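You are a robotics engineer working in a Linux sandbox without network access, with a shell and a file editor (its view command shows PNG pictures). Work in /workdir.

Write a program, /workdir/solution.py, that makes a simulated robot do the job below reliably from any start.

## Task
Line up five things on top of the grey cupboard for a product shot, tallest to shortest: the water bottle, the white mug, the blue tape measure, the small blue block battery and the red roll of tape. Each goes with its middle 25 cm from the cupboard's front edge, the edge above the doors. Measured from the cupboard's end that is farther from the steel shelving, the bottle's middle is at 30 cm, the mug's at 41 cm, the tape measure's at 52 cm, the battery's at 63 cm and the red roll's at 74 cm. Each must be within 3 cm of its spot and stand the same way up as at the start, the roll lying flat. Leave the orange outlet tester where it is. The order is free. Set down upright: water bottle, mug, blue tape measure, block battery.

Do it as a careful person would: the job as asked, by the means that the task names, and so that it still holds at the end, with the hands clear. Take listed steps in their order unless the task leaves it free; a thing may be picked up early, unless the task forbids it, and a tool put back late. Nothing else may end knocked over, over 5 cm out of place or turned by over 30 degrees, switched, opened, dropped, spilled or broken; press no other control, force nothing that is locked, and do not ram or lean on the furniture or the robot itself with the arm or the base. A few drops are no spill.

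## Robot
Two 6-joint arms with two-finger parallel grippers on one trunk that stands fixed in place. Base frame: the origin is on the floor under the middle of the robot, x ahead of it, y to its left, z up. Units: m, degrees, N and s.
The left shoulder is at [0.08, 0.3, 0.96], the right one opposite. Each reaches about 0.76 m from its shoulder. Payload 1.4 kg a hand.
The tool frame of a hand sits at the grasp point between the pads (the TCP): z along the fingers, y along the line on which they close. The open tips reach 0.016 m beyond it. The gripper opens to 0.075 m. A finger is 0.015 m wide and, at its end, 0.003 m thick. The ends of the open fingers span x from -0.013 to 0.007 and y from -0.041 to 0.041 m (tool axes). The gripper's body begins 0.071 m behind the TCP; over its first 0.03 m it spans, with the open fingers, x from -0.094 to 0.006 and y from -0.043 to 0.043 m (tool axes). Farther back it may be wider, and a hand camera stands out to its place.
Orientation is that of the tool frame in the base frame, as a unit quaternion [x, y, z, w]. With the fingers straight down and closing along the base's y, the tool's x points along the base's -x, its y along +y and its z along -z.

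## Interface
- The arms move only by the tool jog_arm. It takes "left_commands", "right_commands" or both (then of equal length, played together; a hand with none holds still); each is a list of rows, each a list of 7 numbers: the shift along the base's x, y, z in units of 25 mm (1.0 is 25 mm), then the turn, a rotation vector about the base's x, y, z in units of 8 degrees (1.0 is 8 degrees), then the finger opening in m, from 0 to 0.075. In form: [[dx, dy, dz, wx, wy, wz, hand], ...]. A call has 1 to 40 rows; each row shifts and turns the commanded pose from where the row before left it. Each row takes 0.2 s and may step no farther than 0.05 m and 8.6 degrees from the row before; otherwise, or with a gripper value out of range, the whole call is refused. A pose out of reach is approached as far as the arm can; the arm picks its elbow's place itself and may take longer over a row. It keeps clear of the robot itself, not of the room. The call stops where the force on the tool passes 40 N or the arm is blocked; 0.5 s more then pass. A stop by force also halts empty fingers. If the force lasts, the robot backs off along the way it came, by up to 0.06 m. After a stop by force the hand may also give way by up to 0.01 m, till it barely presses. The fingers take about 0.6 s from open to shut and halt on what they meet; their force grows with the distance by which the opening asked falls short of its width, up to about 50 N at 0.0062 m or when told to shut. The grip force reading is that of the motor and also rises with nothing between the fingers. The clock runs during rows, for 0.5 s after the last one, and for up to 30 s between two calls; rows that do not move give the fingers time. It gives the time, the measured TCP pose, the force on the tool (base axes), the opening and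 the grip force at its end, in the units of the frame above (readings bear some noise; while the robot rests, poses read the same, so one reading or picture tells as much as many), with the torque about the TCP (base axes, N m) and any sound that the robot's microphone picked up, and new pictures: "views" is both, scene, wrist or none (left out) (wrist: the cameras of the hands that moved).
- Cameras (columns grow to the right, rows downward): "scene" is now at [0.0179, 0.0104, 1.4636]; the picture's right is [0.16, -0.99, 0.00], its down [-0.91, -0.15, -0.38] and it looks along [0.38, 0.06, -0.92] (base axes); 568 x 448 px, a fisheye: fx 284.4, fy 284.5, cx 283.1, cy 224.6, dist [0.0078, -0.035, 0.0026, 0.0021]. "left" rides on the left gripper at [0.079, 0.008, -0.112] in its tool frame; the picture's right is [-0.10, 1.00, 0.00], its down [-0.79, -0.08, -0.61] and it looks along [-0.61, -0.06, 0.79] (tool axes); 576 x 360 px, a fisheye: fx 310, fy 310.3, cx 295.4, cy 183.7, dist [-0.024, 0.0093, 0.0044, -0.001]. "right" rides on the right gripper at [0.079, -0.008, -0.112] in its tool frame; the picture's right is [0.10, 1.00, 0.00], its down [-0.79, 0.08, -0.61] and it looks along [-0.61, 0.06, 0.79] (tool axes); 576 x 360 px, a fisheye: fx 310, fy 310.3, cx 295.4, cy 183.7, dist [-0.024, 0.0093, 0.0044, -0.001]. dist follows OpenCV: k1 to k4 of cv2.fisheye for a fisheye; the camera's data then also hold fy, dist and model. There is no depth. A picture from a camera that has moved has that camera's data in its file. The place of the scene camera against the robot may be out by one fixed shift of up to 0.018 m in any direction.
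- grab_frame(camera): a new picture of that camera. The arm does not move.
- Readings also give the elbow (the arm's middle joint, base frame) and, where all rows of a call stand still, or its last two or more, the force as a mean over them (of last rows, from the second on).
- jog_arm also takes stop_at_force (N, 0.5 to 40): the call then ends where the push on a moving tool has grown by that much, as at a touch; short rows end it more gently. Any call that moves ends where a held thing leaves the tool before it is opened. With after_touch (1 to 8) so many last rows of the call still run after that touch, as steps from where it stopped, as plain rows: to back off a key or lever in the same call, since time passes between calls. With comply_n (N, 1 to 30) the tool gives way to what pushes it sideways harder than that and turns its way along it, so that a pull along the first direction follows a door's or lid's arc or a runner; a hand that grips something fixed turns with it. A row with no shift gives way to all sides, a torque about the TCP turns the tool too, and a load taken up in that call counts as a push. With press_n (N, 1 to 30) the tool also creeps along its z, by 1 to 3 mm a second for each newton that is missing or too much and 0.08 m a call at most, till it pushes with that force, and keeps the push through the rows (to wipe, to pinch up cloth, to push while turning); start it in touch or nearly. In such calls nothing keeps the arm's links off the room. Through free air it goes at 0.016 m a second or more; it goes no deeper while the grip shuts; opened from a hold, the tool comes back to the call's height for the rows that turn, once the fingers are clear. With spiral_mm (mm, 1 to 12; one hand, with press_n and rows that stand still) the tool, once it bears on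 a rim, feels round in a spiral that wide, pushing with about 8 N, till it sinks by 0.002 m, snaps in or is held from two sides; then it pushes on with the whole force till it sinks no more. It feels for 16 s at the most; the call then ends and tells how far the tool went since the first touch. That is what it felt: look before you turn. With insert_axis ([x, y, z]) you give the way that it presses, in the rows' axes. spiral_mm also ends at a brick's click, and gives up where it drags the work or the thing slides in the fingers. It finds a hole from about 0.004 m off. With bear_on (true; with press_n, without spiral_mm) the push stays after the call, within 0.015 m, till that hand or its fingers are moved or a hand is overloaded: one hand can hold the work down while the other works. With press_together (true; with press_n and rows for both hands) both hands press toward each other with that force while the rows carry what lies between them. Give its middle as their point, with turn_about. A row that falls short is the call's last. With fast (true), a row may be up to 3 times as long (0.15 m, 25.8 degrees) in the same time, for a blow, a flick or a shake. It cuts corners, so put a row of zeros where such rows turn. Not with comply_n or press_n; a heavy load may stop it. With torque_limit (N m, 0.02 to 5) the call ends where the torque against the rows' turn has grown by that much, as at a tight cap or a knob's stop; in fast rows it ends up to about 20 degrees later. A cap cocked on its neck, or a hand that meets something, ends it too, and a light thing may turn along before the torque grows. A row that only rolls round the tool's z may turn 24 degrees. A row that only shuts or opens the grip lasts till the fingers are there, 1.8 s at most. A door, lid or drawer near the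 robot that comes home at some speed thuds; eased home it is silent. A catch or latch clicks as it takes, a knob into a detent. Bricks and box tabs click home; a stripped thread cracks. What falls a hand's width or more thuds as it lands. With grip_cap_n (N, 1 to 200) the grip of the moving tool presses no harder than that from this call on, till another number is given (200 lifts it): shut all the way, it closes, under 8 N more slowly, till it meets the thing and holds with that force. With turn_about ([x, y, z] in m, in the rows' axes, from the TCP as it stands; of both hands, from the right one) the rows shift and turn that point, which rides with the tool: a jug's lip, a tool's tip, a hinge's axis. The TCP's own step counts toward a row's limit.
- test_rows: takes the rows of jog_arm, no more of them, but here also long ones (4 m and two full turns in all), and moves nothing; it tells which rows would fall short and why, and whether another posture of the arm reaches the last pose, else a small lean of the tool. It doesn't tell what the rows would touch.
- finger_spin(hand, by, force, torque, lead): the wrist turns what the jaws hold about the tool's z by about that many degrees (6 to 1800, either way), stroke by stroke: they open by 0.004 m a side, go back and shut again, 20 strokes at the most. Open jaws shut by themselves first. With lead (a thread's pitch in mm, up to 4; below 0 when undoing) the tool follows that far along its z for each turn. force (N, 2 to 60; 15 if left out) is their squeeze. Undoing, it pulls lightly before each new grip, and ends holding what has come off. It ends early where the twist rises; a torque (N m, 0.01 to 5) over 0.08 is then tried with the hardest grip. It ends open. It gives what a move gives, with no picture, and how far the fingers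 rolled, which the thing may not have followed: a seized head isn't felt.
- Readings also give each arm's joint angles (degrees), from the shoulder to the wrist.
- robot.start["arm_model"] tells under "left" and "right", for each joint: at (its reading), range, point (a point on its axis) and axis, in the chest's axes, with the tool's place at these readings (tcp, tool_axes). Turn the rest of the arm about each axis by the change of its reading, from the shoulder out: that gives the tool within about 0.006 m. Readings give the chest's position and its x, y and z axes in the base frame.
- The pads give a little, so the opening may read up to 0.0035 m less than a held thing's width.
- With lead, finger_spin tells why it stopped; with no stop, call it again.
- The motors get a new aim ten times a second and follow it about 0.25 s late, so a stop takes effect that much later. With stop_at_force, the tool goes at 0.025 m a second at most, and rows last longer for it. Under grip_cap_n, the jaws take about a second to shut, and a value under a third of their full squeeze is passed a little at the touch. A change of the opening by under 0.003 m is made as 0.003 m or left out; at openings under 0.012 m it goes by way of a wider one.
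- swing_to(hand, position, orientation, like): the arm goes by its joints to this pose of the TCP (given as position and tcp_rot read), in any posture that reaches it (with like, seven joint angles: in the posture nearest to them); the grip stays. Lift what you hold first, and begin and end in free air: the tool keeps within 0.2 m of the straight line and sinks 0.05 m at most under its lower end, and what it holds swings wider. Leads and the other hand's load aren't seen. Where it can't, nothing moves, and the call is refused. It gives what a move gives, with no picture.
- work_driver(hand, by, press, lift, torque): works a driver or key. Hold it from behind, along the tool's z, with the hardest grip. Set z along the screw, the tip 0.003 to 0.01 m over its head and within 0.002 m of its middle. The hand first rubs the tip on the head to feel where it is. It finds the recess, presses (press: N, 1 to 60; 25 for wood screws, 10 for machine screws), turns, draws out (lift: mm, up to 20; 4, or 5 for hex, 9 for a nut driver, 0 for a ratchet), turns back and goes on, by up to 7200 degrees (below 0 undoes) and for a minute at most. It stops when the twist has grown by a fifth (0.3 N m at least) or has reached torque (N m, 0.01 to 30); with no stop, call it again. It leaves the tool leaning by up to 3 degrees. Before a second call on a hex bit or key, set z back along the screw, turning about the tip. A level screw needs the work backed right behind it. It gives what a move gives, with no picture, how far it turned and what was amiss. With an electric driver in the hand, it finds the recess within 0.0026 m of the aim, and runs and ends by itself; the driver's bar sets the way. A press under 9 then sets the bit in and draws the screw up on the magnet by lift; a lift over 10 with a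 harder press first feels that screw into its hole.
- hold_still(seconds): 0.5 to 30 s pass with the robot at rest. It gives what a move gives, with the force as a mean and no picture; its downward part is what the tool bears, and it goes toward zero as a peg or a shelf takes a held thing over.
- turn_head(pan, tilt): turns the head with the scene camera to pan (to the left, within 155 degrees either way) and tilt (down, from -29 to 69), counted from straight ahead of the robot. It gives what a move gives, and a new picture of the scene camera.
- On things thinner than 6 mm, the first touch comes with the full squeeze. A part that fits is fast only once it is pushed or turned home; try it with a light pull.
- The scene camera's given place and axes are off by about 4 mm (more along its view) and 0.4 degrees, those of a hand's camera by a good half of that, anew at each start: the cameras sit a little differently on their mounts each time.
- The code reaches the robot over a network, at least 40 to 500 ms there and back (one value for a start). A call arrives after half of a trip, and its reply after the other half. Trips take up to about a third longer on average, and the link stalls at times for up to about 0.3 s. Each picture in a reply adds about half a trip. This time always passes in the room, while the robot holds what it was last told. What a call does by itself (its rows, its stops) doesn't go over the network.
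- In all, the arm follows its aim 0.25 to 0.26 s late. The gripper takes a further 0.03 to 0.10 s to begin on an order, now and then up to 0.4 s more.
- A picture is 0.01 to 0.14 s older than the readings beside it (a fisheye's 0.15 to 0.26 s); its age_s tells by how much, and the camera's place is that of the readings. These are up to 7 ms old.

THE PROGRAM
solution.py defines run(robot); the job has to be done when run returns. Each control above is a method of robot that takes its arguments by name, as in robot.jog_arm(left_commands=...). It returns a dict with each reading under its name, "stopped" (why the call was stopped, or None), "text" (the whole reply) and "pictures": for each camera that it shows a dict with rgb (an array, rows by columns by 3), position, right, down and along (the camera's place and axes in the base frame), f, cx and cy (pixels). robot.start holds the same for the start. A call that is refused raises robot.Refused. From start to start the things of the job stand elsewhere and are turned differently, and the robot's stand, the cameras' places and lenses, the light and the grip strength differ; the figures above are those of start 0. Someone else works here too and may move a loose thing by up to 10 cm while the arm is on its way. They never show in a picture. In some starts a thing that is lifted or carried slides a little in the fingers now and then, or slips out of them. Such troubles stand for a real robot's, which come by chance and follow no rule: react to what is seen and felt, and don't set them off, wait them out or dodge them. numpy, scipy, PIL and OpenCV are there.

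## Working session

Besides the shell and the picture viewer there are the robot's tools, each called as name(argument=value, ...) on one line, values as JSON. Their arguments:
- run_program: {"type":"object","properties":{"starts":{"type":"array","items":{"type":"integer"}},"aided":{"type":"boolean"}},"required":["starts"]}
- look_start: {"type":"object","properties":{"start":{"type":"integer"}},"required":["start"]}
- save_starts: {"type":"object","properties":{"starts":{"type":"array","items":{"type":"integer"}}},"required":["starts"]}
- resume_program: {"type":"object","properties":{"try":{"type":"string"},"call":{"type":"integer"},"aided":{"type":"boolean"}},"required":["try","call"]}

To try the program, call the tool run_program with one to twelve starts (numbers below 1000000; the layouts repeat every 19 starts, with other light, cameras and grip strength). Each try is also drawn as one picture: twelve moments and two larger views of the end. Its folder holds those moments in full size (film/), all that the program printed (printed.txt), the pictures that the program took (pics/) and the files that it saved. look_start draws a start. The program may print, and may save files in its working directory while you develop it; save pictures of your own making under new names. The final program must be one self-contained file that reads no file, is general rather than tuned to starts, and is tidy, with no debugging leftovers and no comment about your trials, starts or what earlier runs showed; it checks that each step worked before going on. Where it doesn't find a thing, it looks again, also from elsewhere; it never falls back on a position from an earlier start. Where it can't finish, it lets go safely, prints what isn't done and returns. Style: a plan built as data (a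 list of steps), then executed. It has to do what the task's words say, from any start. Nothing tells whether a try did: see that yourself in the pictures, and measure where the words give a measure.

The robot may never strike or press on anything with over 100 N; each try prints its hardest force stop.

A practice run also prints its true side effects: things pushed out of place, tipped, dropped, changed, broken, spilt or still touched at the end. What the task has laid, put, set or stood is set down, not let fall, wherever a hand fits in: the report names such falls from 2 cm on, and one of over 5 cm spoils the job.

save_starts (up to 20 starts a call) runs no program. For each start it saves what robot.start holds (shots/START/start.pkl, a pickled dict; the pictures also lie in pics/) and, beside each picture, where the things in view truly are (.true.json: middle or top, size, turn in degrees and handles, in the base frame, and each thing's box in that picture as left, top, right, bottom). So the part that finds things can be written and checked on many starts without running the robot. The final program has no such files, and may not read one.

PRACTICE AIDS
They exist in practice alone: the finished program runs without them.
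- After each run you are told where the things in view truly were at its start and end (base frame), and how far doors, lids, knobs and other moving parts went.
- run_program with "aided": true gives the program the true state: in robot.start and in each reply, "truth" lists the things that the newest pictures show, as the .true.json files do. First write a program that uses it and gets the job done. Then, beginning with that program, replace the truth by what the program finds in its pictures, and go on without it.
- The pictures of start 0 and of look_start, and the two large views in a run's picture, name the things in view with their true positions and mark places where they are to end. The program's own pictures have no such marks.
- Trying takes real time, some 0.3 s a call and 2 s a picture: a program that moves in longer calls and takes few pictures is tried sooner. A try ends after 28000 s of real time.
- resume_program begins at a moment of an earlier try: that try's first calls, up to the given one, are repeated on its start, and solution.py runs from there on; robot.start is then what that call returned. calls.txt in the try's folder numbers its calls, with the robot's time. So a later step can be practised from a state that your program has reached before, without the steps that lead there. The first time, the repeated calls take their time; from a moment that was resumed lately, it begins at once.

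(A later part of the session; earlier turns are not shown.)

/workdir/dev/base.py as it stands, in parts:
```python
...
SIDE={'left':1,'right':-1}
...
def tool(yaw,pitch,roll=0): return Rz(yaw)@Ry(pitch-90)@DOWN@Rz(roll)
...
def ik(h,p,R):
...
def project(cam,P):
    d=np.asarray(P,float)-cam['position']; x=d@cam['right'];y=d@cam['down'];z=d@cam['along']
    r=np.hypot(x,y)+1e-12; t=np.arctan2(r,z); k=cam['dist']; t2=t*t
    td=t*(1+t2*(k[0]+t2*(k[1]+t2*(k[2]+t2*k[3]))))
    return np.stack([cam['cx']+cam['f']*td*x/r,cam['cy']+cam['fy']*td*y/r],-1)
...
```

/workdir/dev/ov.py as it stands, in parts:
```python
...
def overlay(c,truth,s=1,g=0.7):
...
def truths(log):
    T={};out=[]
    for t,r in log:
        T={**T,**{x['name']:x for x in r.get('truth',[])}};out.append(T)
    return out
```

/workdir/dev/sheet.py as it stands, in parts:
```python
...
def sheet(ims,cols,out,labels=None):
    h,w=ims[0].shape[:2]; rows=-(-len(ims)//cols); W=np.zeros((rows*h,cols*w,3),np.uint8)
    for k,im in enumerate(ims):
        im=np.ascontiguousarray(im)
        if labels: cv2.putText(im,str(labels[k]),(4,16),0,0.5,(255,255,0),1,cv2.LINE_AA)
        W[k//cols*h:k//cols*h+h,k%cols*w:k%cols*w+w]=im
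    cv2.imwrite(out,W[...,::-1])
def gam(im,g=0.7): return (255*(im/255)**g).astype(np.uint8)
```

View /workdir/pics/z.png

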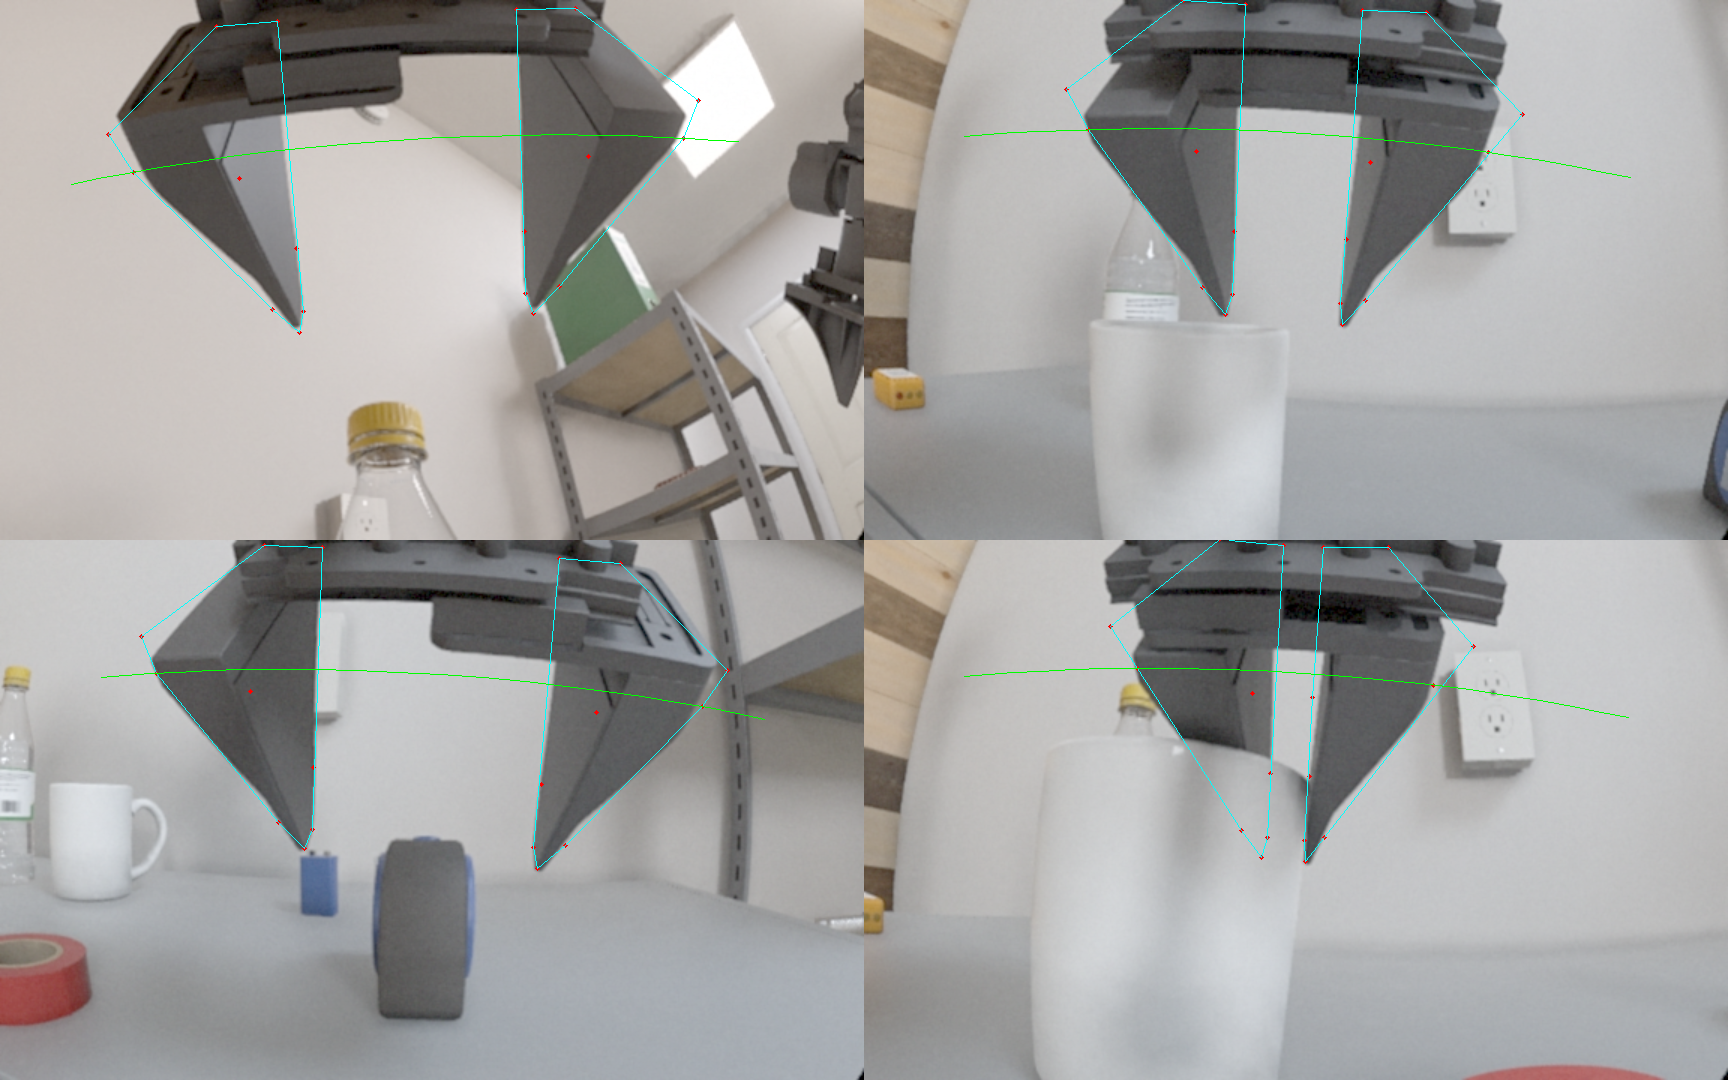

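```bash
cd /workdir; ls; ls dev runs; cat dev/base.py
```

```text
dev
pics
runs
shots
solution.py
start0
dev:
base.py
e1.py
e2.py
e3.py
kin0.py
ov.py
sheet.py
t.py

runs:
002_start1
003_start0
004_start0
005_start1
005_start10
005_start11
005_start12
005_start2
005_start3
005_start4
005_start5
005_start6
005_start7
005_start8
005_start9
import numpy as np, pickle, cv2, time
from scipy.spatial.transform import Rotation as Rot
np.set_printoptions(precision=4, suppress=True, linewidth=170)
SIDE={'left':1,'right':-1}
L1,L2,L3,LT,LX=0.264,0.2522,0.074,0.1663,0.044
DOWN=np.diag([-1.,1,-1])
def Ry(d): return Rot.from_euler('y',d,degrees=True).as_matrix()
def Rz(d): return Rot.from_euler('z',d,degrees=True).as_matrix()
def Rx(d): return Rot.from_euler('x',d,degrees=True).as_matrix()
def tool(yaw,pitch,roll=0): return Rz(yaw)@Ry(pitch-90)@DOWN@Rz(roll)
def ypr(R):
    z=R[:,2]; yaw=np.degrees(np.arctan2(z[1],z[0])); pitch=np.degrees(np.arcsin(-z[2]))
    D=tool(yaw,pitch).T@R
    return np.array([yaw,pitch,np.degrees(np.arctan2(D[1,0],D[0,0]))])
def ik(h,p,R):
    s=SIDE[h]; B=np.array([0.06,0.3*s,0.96])
    W=p-LT*R[:,2]-LX*R[:,0]-B
    a=np.arctan2(W[1],W[0]); Rl=Rz(-np.degrees(a))@R; z=Rl[:,2]
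    r=np.hypot(W[0],W[1])-0.02; t=np.arctan2(z[0],z[2])%(2*np.pi)
    j=np.array([r-L3*np.sin(t),W[2]-L3*np.cos(t)]); d=np.linalg.norm(j)
    c=np.clip((d*d-L1*L1-L2*L2)/(2*L1*L2),-1,1); e=np.arccos(c)
    u=np.arctan2(j[0],j[1])-np.arctan2(L2*np.sin(e),L1+L2*np.cos(e))
    b=np.arcsin(z[1]); 
    D=(Ry(np.degrees(t)-180)@Rx(np.degrees(b))@DOWN).T@Rl
    q=np.degrees([-s*a,u,e,t-u-e,s*b,-s*np.arctan2(D[1,0],D[0,0])])+[0,0,13.76,-13.76,90,0]
    return q,L1+L2-d
def fk(h,q):
    s=SIDE[h]; B=np.array([0.06,0.3*s,0.96]); q=np.array(q,float)-[0,0,13.76,-13.76,90,0]
    Z=Rz(-s*q[0]); ez=np.array([0,0,1.])
    S=B+Z@[0.02,0,0]; E=S+Z@Ry(q[1])@ez*L1; J=E+Z@Ry(q[1]+q[2])@ez*L2; W=J+Z@Ry(q[1]+q[2]+q[3])@ez*L3
    R=Z@Ry(q[1]+q[2]+q[3]-180)@Rx(s*q[4])@DOWN@Rz(-s*q[5])
    return W+LT*R[:,2]+LX*R[:,0],R,(S,E,J,W)
def project(cam,P):
    d=np.asarray(P,float)-cam['position']; x=d@cam['right'];y=d@cam['down'];z=d@cam['along']
    r=np.hypot(x,y)+1e-12; t=np.arctan2(r,z); k=cam['dist']; t2=t*t
    td=t*(1+t2*(k[0]+t2*(k[1]+t2*(k[2]+t2*k[3]))))
    return np.stack([cam['cx']+cam['f']*td*x/r,cam['cy']+cam['fy']*td*y/r],-1)
def rays(cam,uv):
    uv=np.asarray(uv,float); x=(uv[...,0]-cam['cx'])/cam['f']; y=(uv[...,1]-cam['cy'])/cam['fy']
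    td=np.hypot(x,y)+1e-12; t=td.copy(); k=cam['dist']
    for _ in range(12):
        t2=t*t; t=td/(1+t2*(k[0]+t2*(k[1]+t2*(k[2]+t2*k[3]))))
    s=np.sin(t)/td
    return (x*s)[...,None]*cam['right']+(y*s)[...,None]*cam['down']+np.cos(t)[...,None]*cam['along']
def onplane(cam,uv,z):
    d=rays(cam,uv); return cam['position']+d*((z-cam['position'][2])/d[...,2])[...,None]
class Rig:
    def __init__(s,robot):
        s.r=robot; s.last=robot.start; s.log=[('start',robot.start)]
        s.cmd={h:s.pose(h) for h in SIDE}; s.open={h:0.075 for h in SIDE}
    def pose(s,h): return np.array(s.last[h+'_position']),Rot.from_quat(s.last[h+'_tcp_rot']).as_matrix()
    def call(s,tag,name,**k):
        r=getattr(s.r,name)(**k); s.log.append((tag,r))
        if 'left_position' in r or 'right_position' in r: s.last={**s.last,**r}
        return r
    def go(s,tag,h,p,R,w=None,step=0.03,ang=6,still=0,**k):
        p=np.array(p,float); p0,R0=s.cmd[h]; w=s.open[h] if w is None else w; s.open[h]=w
        dp=p-p0; dr=Rot.from_matrix(R@R0.T).as_rotvec(degrees=True)
        n=int(max(1,np.ceil(np.linalg.norm(dp)/step),np.ceil(np.linalg.norm(dr)/ang)))
        rows=[[*map(float,dp/n/0.025),*map(float,dr/n/8),w]]*n+[[0,0,0,0,0,0,w]]*still
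        r=s.call(tag,'jog_arm',**{h+'_commands':rows},**k); s.cmd[h]=(p,R)
        q,Q=s.pose(h)
        note(tag,h,'t',r['clock'],'cmd',p,ypr(R).round(1),'err',((q-p)*1000).round(1),(ypr(Q)-ypr(R)).round(1),'F',r[h+'_ft_force'],'w',r[h+'_gripper_width'],r[h+'_grip_force'],'q',r[h+'_joint angles'],'slack %.3f'%ik(h,p,R)[1],r['stopped'])
        return r
    def save(s): pickle.dump(s.log,open('log.pkl','wb'))
def note(*a):
    with open('notes.txt','a') as f: print(*a,file=f)
```

```bash
cd /workdir; cat dev/e3.py; cat dev/ov.py; cat dev/sheet.py; cat shots/0/pics/000_scene.true.json | head -c 3000
```

```text
def run(robot):
    g=Rig(robot)
    rng=np.random.default_rng(int(abs(robot.start['head pan, tilt'][0])*10))
    def park(h):
        s=SIDE[h]; g.go('park',h,[0.24,0.43*s,1.05],tool(32*s,45))
    try:
        for h in SIDE:
            g.go('up',h,[0.36,0.3*SIDE[h],0.98],tool(0,80)); park(h)
        g.call('head','turn_head',pan=-12,tilt=45)
        g.call('head','turn_head',pan=-25,tilt=55)
        for h in SIDE:
            s=SIDE[h]
            poses=[((0.36,0.25*s,1.05),-20*s,60),((0.38,0.12*s,1.02),-35*s,45),((0.39,0.3*s,0.95),-5*s if s<0 else -35,40)]
            if s<0: poses+=[((0.38,-0.47,1.0),10,50),((0.55,-0.42,1.02),20,55),((0.62,-0.5,1.025),15,33),((0.69,-0.36,1.04),0,28)]
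            else: poses+=[((0.55,0.3,1.0),-45,45),((0.70,0.28,1.0),-40,20)]
            for p,y,t in poses:
                g.go('cal',h,p,tool(y,t),views='wrist',still=2)
            g.go('back',h,[0.4,0.35*s,1.08],tool(0,40)); park(h)
    finally:
        g.save()
from sheet import *
def ring(r,z,n=24): a=np.arange(n)*2*np.pi/n; return np.c_[r*np.cos(a),r*np.sin(a),np.full(n,z)]
def box(a,b,z0,z1): return np.array([[x*a/2,y*b/2,z] for x in(-1,1) for y in(-1,1) for z in(z0,z1)])
PARTS={'water bottle':[np.r_[ring(.016,.2),ring(.016,.216)],np.r_[ring(.032,0),ring(.032,.14)]],
 'mug':[np.r_[ring(.039,0),ring(.039,.095)]-[0.019,0,0]],'tape measure':[box(.072,.032,0,.067)],'block battery':[box(.026,.018,0,.045)],
 'insulating tape':[np.r_[ring(.031,0),ring(.031,.019)]],'outlet tester':[box(.036,.071,0,.028)]}
def overlay(c,truth,s=1,g=0.7):
    im=cv2.resize(gam(c['rgb'],g),None,fx=s,fy=s,interpolation=cv2.INTER_CUBIC)
    px=lambda P:(((project(c,P)+.5)*s-.5)*16).astype(np.int32)
    for t in truth.values():
        if t['name'] in PARTS:
            for P in PARTS[t['name']]:
                Q=P@Rz(t['yaw']).T+[*t['centre'][:2],0.88]
                if ((Q-c['position'])@c['along']).min()<0.01: continue
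                cv2.polylines(im,[cv2.convexHull(px(Q))],True,(0,255,0),1,cv2.LINE_AA,4)
        if 'top' in t:
            y=t['top'][1]; u=np.linspace(0,1,60)[:,None]
            for a,b in [((.467,y+.5),(.467,y-.5)),((.897,y+.5),(.897,y-.5)),((.467,y+.5),(.897,y+.5)),((.467,y-.5),(.897,y-.5))]:
                P=np.array([*a,.88])*(1-u)+np.array([*b,.88])*u; P=P[(P-c['position'])@c['along']>0.01]
                if len(P)>1: cv2.polylines(im,[px(P)],False,(255,0,255),1,cv2.LINE_AA,4)
    return im
def truths(log):
    T={};out=[]
    for t,r in log:
        T={**T,**{x['name']:x for x in r.get('truth',[])}};out.append(T)
    return out
import sys
from base import *
def sheet(ims,cols,out,labels=None):
    h,w=ims[0].shape[:2]; rows=-(-len(ims)//cols); W=np.zeros((rows*h,cols*w,3),np.uint8)
    for k,im in enumerate(ims):
        im=np.ascontiguousarray(im)
        if labels: cv2.putText(im,str(labels[k]),(4,16),0,0.5,(255,255,0),1,cv2.LINE_AA)
        W[k//cols*h:k//cols*h+h,k%cols*w:k%cols*w+w]=im
    cv2.imwrite(out,W[...,::-1])
def gam(im,g=0.7): return (255*(im/255)**g).astype(np.uint8)
{"time_s": 0.0, "things": [{"name": "water bottle", "centre": [0.499, -0.047, 0.986], "size": [0.064, 0.064, 0.213], "yaw": -160.0, "tilt": 0, "foot_top_z": [0.88, 1.093], "box": [322, 79, 362, 152]}, {"name": "gear cupboard top", "top": [0.683, -0.2, 0.88], "size": [0.99, 0.42], "yaw": -90.0}, {"name": "mug", "centre": [0.569, -0.141, 0.927], "size": [0.116, 0.078, 0.095], "yaw": 0.0, "tilt": 0, "foot_top_z": [0.88, 0.975], "handles": [[0.623, -0.141, 0.935]], "box": [355, 95, 397, 145]}, {"name": "tape measure", "centre": [0.586, -0.414, 0.913], "size": [0.072, 0.032, 0.067], "yaw": 0.0, "tilt": 1, "foot_top_z": [0.88, 0.947]}, {"name": "block battery", "centre": [0.505, -0.449,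 0.904], "size": [0.026, 0.018, 0.048], "yaw": 43.0, "tilt": 0, "foot_top_z": [0.88, 0.928], "box": [463, 155, 481, 174]}, {"name": "insulating tape", "centre": [0.518, -0.252, 0.889], "size": [0.062, 0.062, 0.019], "yaw": -7.0, "tilt": 0, "foot_top_z": [0.88, 0.899], "box": [398, 137, 419, 160]}, {"name": "outlet tester", "centre": [0.56, 0.184, 0.894], "size": [0.036, 0.028, 0.071], "yaw": 0.0, "tilt": 90, "foot_top_z": [0.88, 0.908], "box": [241, 103, 268, 119]}, {"name": "right gear cupboard door", "centre": [0.457, -0.449, 0.68], "handles": [[0.41, -0.246, 0.75]], "moves": "turns", "axis": [0.0, 0.0, 1.0], "pivot": [0.448, -0.698, 0.68], "now": 0.0, "shut_open": [0.0, 108.0], "box": [356, 162, 495, 247]}, {"name": "left gear cupboard door", "centre": [0.457, 0.049, 0.68], "handles": [[0.41, -0.154, 0.75]], "moves": "turns", "axis": [0.0, 0.0, -1.0], "pivot": [0.448, 0.298, 0.68], "now": 0.0, "shut_open": [0.0, 108.0], "box": [209, 137, 394, 226]}, {"name": "lid", "centre": [0.499, -0.047, 1.09], "size": [0.032, 0.032, 0.013], "yaw": -160.0, "tilt": 0, "foot_top_z": [1.083, 1.096], "box": [342, 72, 360, 87]}]}
```

```bash
cd /workdir/dev; cat > t.py <<'E'
from ov import *
ims=[];lab=[]
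for s in (1,2,3,4):
    log=pickle.load(open(f'../runs/005_start{s}/log.pkl','rb')); T=truths(log)
    c=log[5][1]['pictures']['scene']
    ims.append(overlay(c,T[-1],2)[200:640,330:1130]);lab.append(s)
sheet(ims,2,'../pics/z.png',lab)
E
python3 t.py
```

```text
(no output)
```

View /workdir/pics/z.png

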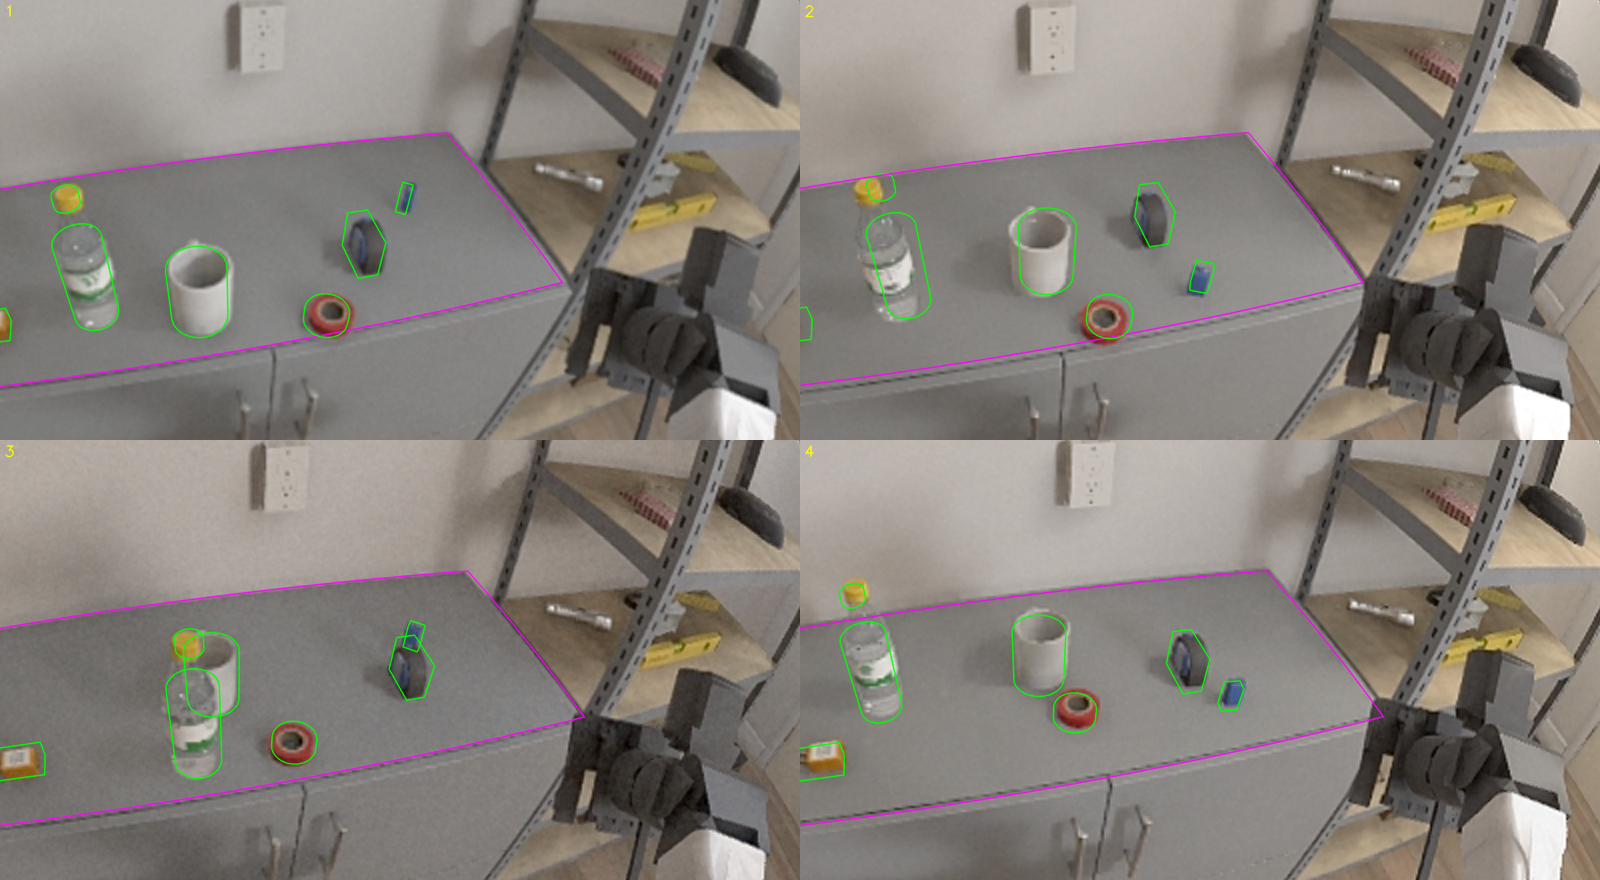

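```bash
cd /workdir/dev; cat > t.py <<'E'
from ov import *
ims=[];lab=[]
log=pickle.load(open(f'../runs/005_start2/log.pkl','rb')); T=truths(log)
for i,(t,r) in enumerate(log):
    if t=='cal':
        for h,c in r['pictures'].items():
            ims.append(overlay(c,T[-1],1)[::-1,::-1]);lab.append(f'{i} {h} {c.get("age_s")}')
sheet(ims,3,'../pics/z.png',lab)
print(log[7][1].keys()); print({k:v for k,v in c.items() if k!='rgb'})
E
python3 t.py
```

```text
dict_keys(['stopped', 'text', 'clock', 'left_position', 'left_tcp_rot', 'left_ft_force', 'left_mean force', 'left_wrist_torque', 'left_gripper_width', 'left_grip_force', 'left_joint angles', 'left_elbow', 'right_position', 'right_tcp_rot', 'right_ft_force', 'right_mean force', 'right_wrist_torque', 'right_gripper_width', 'right_grip_force', 'right_joint angles', 'right_elbow', "left joints allow a turn about the tool's z of", 'chest position', 'chest axes', 'head pan, tilt', 'truth', 'pictures'])
{'position': array([ 0.5507, -0.3682,  1.0282]), 'right': array([-0.0535,  0.9941, -0.0937]), 'down': array([-0.1756,  0.083 ,  0.981 ]), 'along': array([0.9831, 0.0689, 0.1701]), 'f': 310.0, 'cx': 295.4, 'cy': 183.7, 'fy': 310.3, 'dist': array([-0.024 ,  0.0093,  0.0044, -0.001 ]), 'model': 'fisheye', 'age_s': 0.175}
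```

View /workdir/pics/z.png

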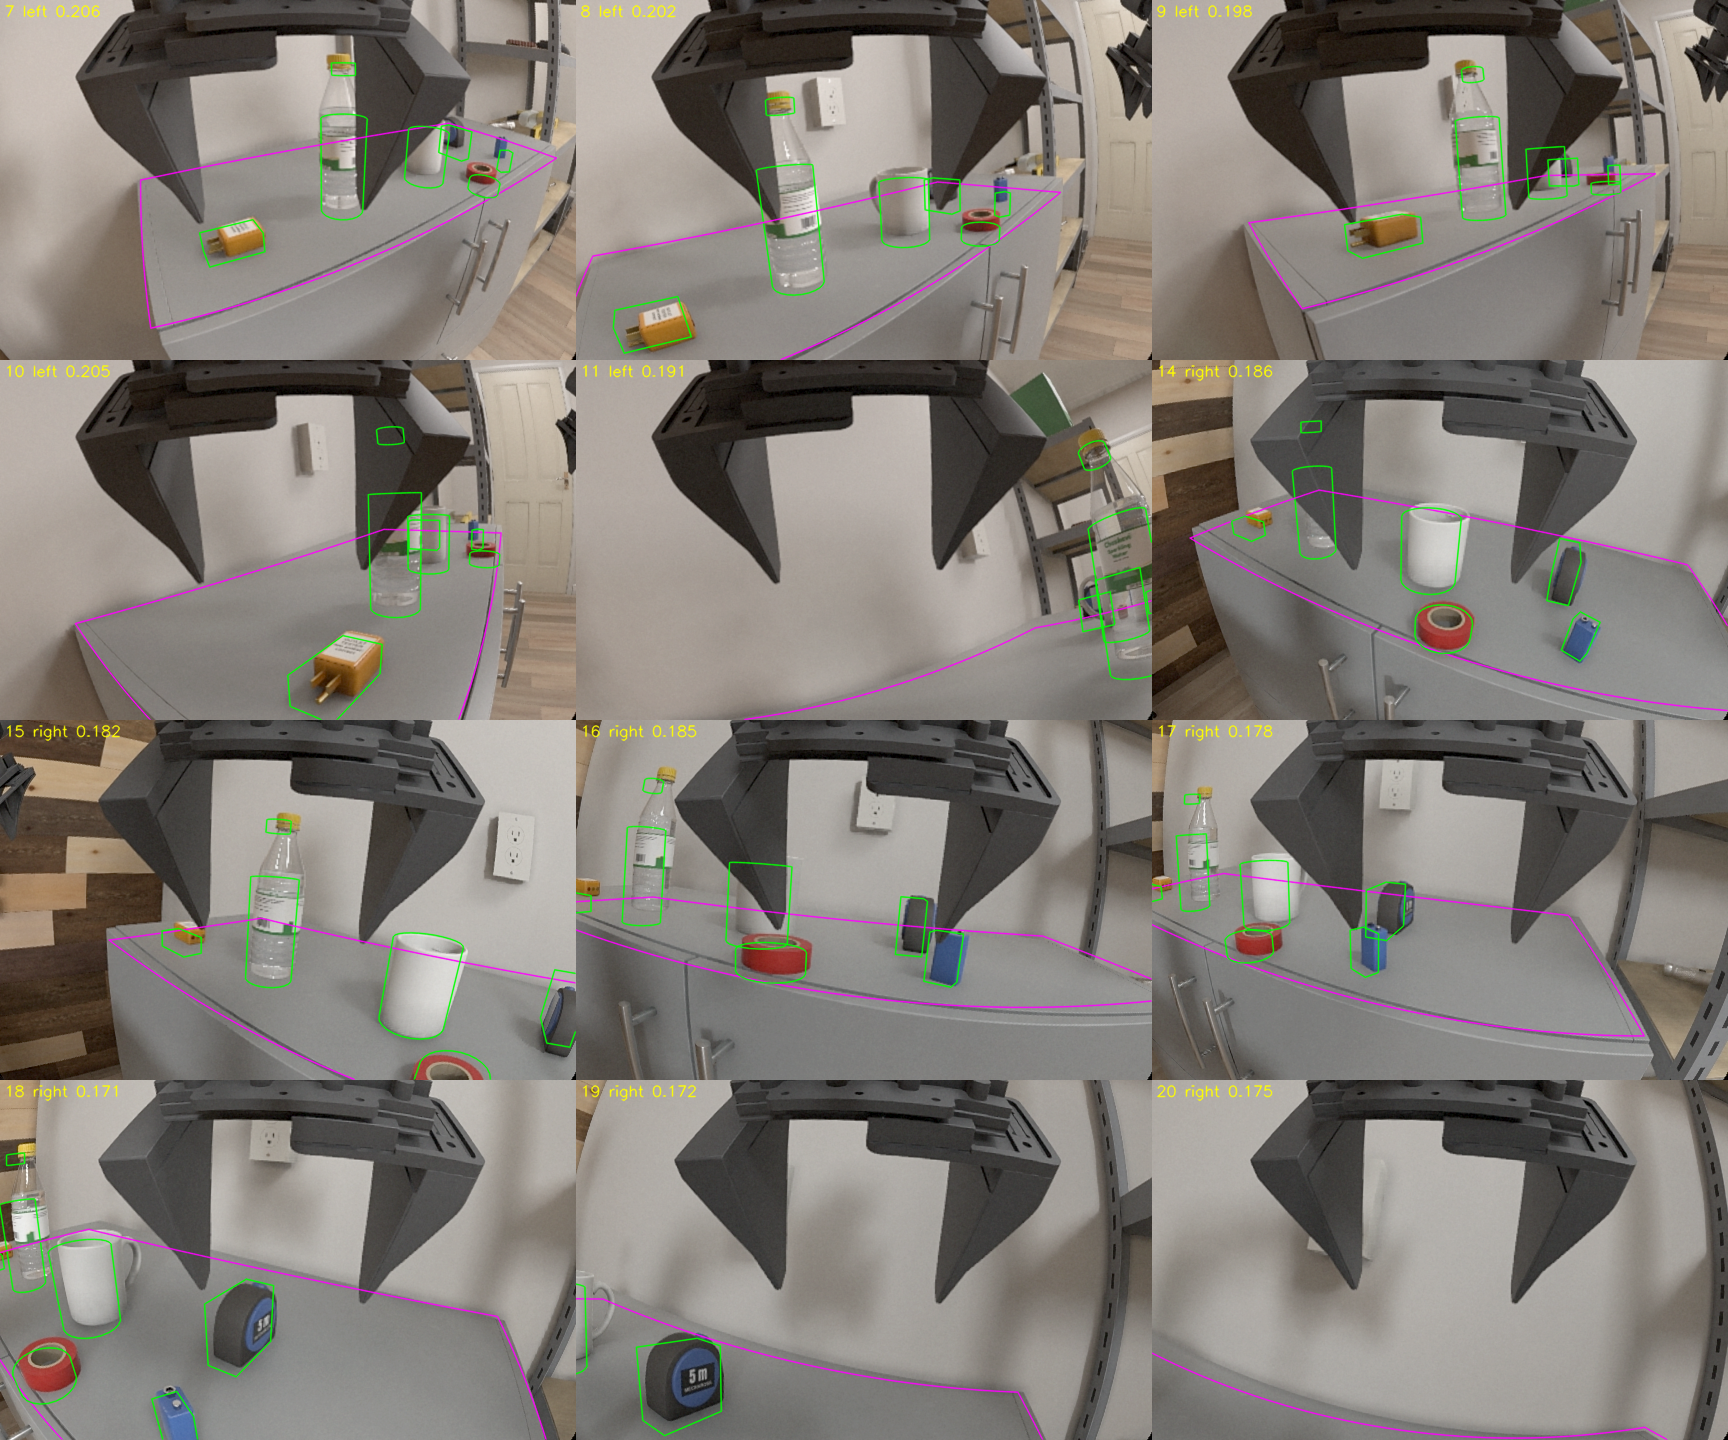

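```bash
cd /workdir/dev; cat > t.py <<'E'
from base import *
def plan():
    out=[]
    for h in SIDE:
        s=SIDE[h]; out+=[(h,[0.36,0.3*s,0.98],0,80),(h,[0.24,0.43*s,1.05],32*s,45)]
    out+=[None,None]
    for h in SIDE:
        s=SIDE[h]
        poses=[((0.36,0.25*s,1.05),-20*s,60),((0.38,0.12*s,1.02),-35*s,45),((0.39,0.3*s,0.95),-5*s if s<0 else -35,40)]
        if s<0: poses+=[((0.38,-0.47,1.0),10,50),((0.55,-0.42,1.02),20,55),((0.62,-0.5,1.025),15,33),((0.69,-0.36,1.04),0,28)]
        else: poses+=[((0.55,0.3,1.0),-45,45),((0.70,0.28,1.0),-40,20)]
        out+=[(h,*p) for p in poses]+[(h,[0.4,0.35*s,1.08],0,40),(h,[0.24,0.43*s,1.05],32*s,45)]
    return out
PL=plan()
E=[]
for s in range(1,13):
    log=pickle.load(open(f'../runs/005_start{s}/log.pkl','rb'))
    e=[];prev={}
    for k,(pl,(t,r)) in enumerate(zip(PL,log[1:])):
        if pl is None: continue
        h,p,y,pt=pl; q=ik(h,np.array(p),tool(y,pt))[0]
        qm=np.delete(r[h+'_joint angles'],2)
        qp=ik(h,np.array(r[h+'_position']),Rot.from_quat(r[h+'_tcp_rot']).as_matrix())[0]
        if h in prev:
            p0,R0=prev[h]; R=tool(y,pt); u=0.85
            qq=ik(h,np.array(p0)*(1-u)+u*np.array(p),Rot.from_rotvec(u*Rot.from_matrix(R@R0.T).as_rotvec()).as_matrix()@R0)[0]
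            e.append((k+1,h,q-qq,qp-q,qm-qp))
        prev[h]=(p,tool(y,pt))
    E.append(e)
np.set_printoptions(precision=2)
for i in range(len(E[0])):
    a=np.array([e[i][3] for e in E])
    print(E[0][i][0],E[0][i][1][0],'lastdq',E[0][i][2].round(1),'err',a.mean(0),'sd',a.std(0))
print(np.std([x[4] for e in E for x in e],0))
for s in (0,1,2,3):
    print(s,np.array([[np.mean([-x[3][j]*np.sign(x[2][j]) for x in E[s] if x[1]==h and abs(x[2][j])>1.5]) for j in range(6)] for h in SIDE]).ravel())
E
python3 t.py
```

```text
2 l lastdq [-9.5 -5.   1.8 -1.8 -4.4 -2.5] err [ 0.52  0.27 -0.5   0.37  0.57  0.27] sd [0.42 0.25 0.2  0.21 0.44 0.33]
4 r lastdq [-9.5 -5.   1.8 -1.8 -4.4 -2.5] err [ 0.48  0.02 -0.43  0.54  0.59  0.34] sd [0.36 0.21 0.27 0.25 0.33 0.41]
7 l lastdq [ 4.   6.7 -6.   1.8 -2.3 -3. ] err [-0.11 -0.35  0.39 -0.35  0.33  0.42] sd [0.28 0.18 0.23 0.21 0.22 0.26]
8 l lastdq [ 2.6  0.8  1.6 -4.6  0.2  0.3] err [-0.08 -0.43 -0.49  0.59 -0.13 -0.11] sd [0.15 0.29 0.34 0.31 0.19 0.22]
9 l lastdq [-6.3  2.3  0.6 -0.6 -4.4 -5.3] err [ 0.26 -0.69  0.    0.32  0.55  0.39] sd [0.16 0.25 0.27 0.21 0.09 0.23]
10 l lastdq [  0.5   6.9 -12.1   6.5  -0.1  -1.4] err [-0.2  -0.79  0.82 -0.53  0.25  0.34] sd [0.14 0.21 0.3  0.32 0.13 0.2 ]
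11 l lastdq [ 0.2  4.1 -3.8 -5.5 -0.7  4.1] err [-0.18 -0.81  0.59  0.17  0.4  -0.22] sd [0.11 0.15 0.37 0.47 0.2  0.19]
12 l lastdq [-1.1 -7.2  0.9  8.5  4.8  1.9] err [ 0.06  0.16 -0.33 -0.35 -0.44 -0.32] sd [0.25 0.17 0.32 0.3  0.29 0.18]
13 l lastdq [-6.3 -2.5  1.4  2.  -0.9 -1.3] err [ 0.26  0.02 -0.49 -0.19  0.22  0.16] sd [0.31 0.24 0.33 0.31 0.26 0.24]
14 r lastdq [ 4.   6.7 -6.   1.8 -2.3 -3. ] err [-0.09 -0.5   0.58 -0.25  0.39  0.45] sd [0.17 0.21 0.34 0.24 0.17 0.2 ]
15 r lastdq [ 2.6  0.8  1.6 -4.6  0.2  0.3] err [-0.1  -0.33 -0.48  0.5  -0.15 -0.05] sd [0.1  0.21 0.33 0.37 0.15 0.09]
16 r lastdq [-4.9  0.3  2.7 -3.8 -0.5 -0.1] err [ 0.25 -0.09 -0.51  0.77  0.3  -0.01] sd [0.22 0.26 0.25 0.23 0.28 0.27]
17 r lastdq [-3.8  4.4 -6.9  5.8 -1.5 -4.9] err [ 0.17 -0.74  0.77 -0.26  0.45  0.3 ] sd [0.16 0.3  0.4  0.47 0.23 0.26]
18 r lastdq [  2.    8.2 -14.    6.4   0.6   0.2] err [-0.13 -1.06  1.07 -0.5  -0.28 -0.22] sd [0.09 0.32 0.55 0.44 0.16 0.14]
19 r lastdq [-1.2  1.3 -0.3 -4.4 -1.9  1.7] err [ 0.17 -0.94  0.71  0.34  0.51 -0.44] sd [0.14 0.28 0.5  0.44 0.19 0.24]
20 r lastdq [ 3.   1.4 -2.1 -0.4  4.5  2.7] err [-0.04 -1.03  0.87  0.06 -0.38 -0.32] sd [0.11 0.29 0.58 0.28 0.24 0.13]
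21 r lastdq [-1.3 -7.5  3.1  6.3 -0.8 -1.1] err [ 0.18  0.1   0.04 -0.7   0.3   0.34] sd [0.27 0.22 0.5  0.3  0.26 0.2 ]
22 r lastdq [-6.3 -2.5  1.4  2.  -0.9 -1.3] err [ 0.2  -0.07 -0.2  -0.36  0.24  0.1 ] sd [0.2  0.25 0.32 0.34 0.24 0.26]
[0.05 0.07 0.1  0.1  0.08 0.06]
0 [0.33 0.48 0.78 0.38 0.53 0.44 0.16 0.32 0.48 0.29 0.3  0.46]
1 [0.39 0.44 0.73 0.35 0.76 0.4  0.17 0.49 0.66 0.65 0.36 0.55]
2 [0.44 0.57 0.37 0.24 0.19 0.12 0.23 0.29 0.57 0.42 0.46 0.32]
3 [0.16 0.4  0.52 0.25 0.53 0.39 0.25 0.42 0.5  0.44 0.39 0.4 ]
```

```bash
cd /workdir/dev; cat > t.py <<'E'
from ov import *
ims=[]
def crop(c,P,s,rot,n=300):
    u,v=project(c,np.array(P)); im=gam(c['rgb'],0.6)
    M=np.array([[s,0,n/2-s*u],[0,s,n/2-s*v]]); im=cv2.warpAffine(im,M,(n,n),flags=cv2.INTER_CUBIC)
    return im[::-1,::-1] if rot else im
L={s:pickle.load(open(f'../runs/005_start{s}/log.pkl','rb')) for s in (1,2,4,6,7)}
for s,i,n,z,sc in [(2,19,'tape measure',.92,2.4),(2,18,'tape measure',.92,2.4),(4,17,'tape measure',.92,2.6),(6,16,'tape measure',.92,2.4),(7,17,'tape measure',.92,2.6),
  (2,15,'water bottle',1.0,1.4),(4,8,'water bottle',1.0,1.2),(2,18,'mug',.93,2),(4,16,'block battery',.905,3.5),(2,14,'insulating tape',.89,3.5)]:
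    log=L[s];T=truths(log)[-1]; c=list(log[i][1]['pictures'].values())[0]
    ims.append(crop(c,[*T[n]['centre'][:2],z],sc,True))
sheet(ims,5,'../pics/z.png')
a=cv2.imread('../pics/z.png'); b=np.hstack([gam(L[6][5][1]['pictures']['scene']['rgb']),gam(L[7][6][1]['pictures']['scene']['rgb'])])[...,::-1]
b=cv2.resize(b,(1500,int(448*1500/1136)),interpolation=cv2.INTER_CUBIC)
cv2.imwrite('../pics/z.png',np.vstack([a,b]))
E
python3 t.py
```

```text
(no output)
```

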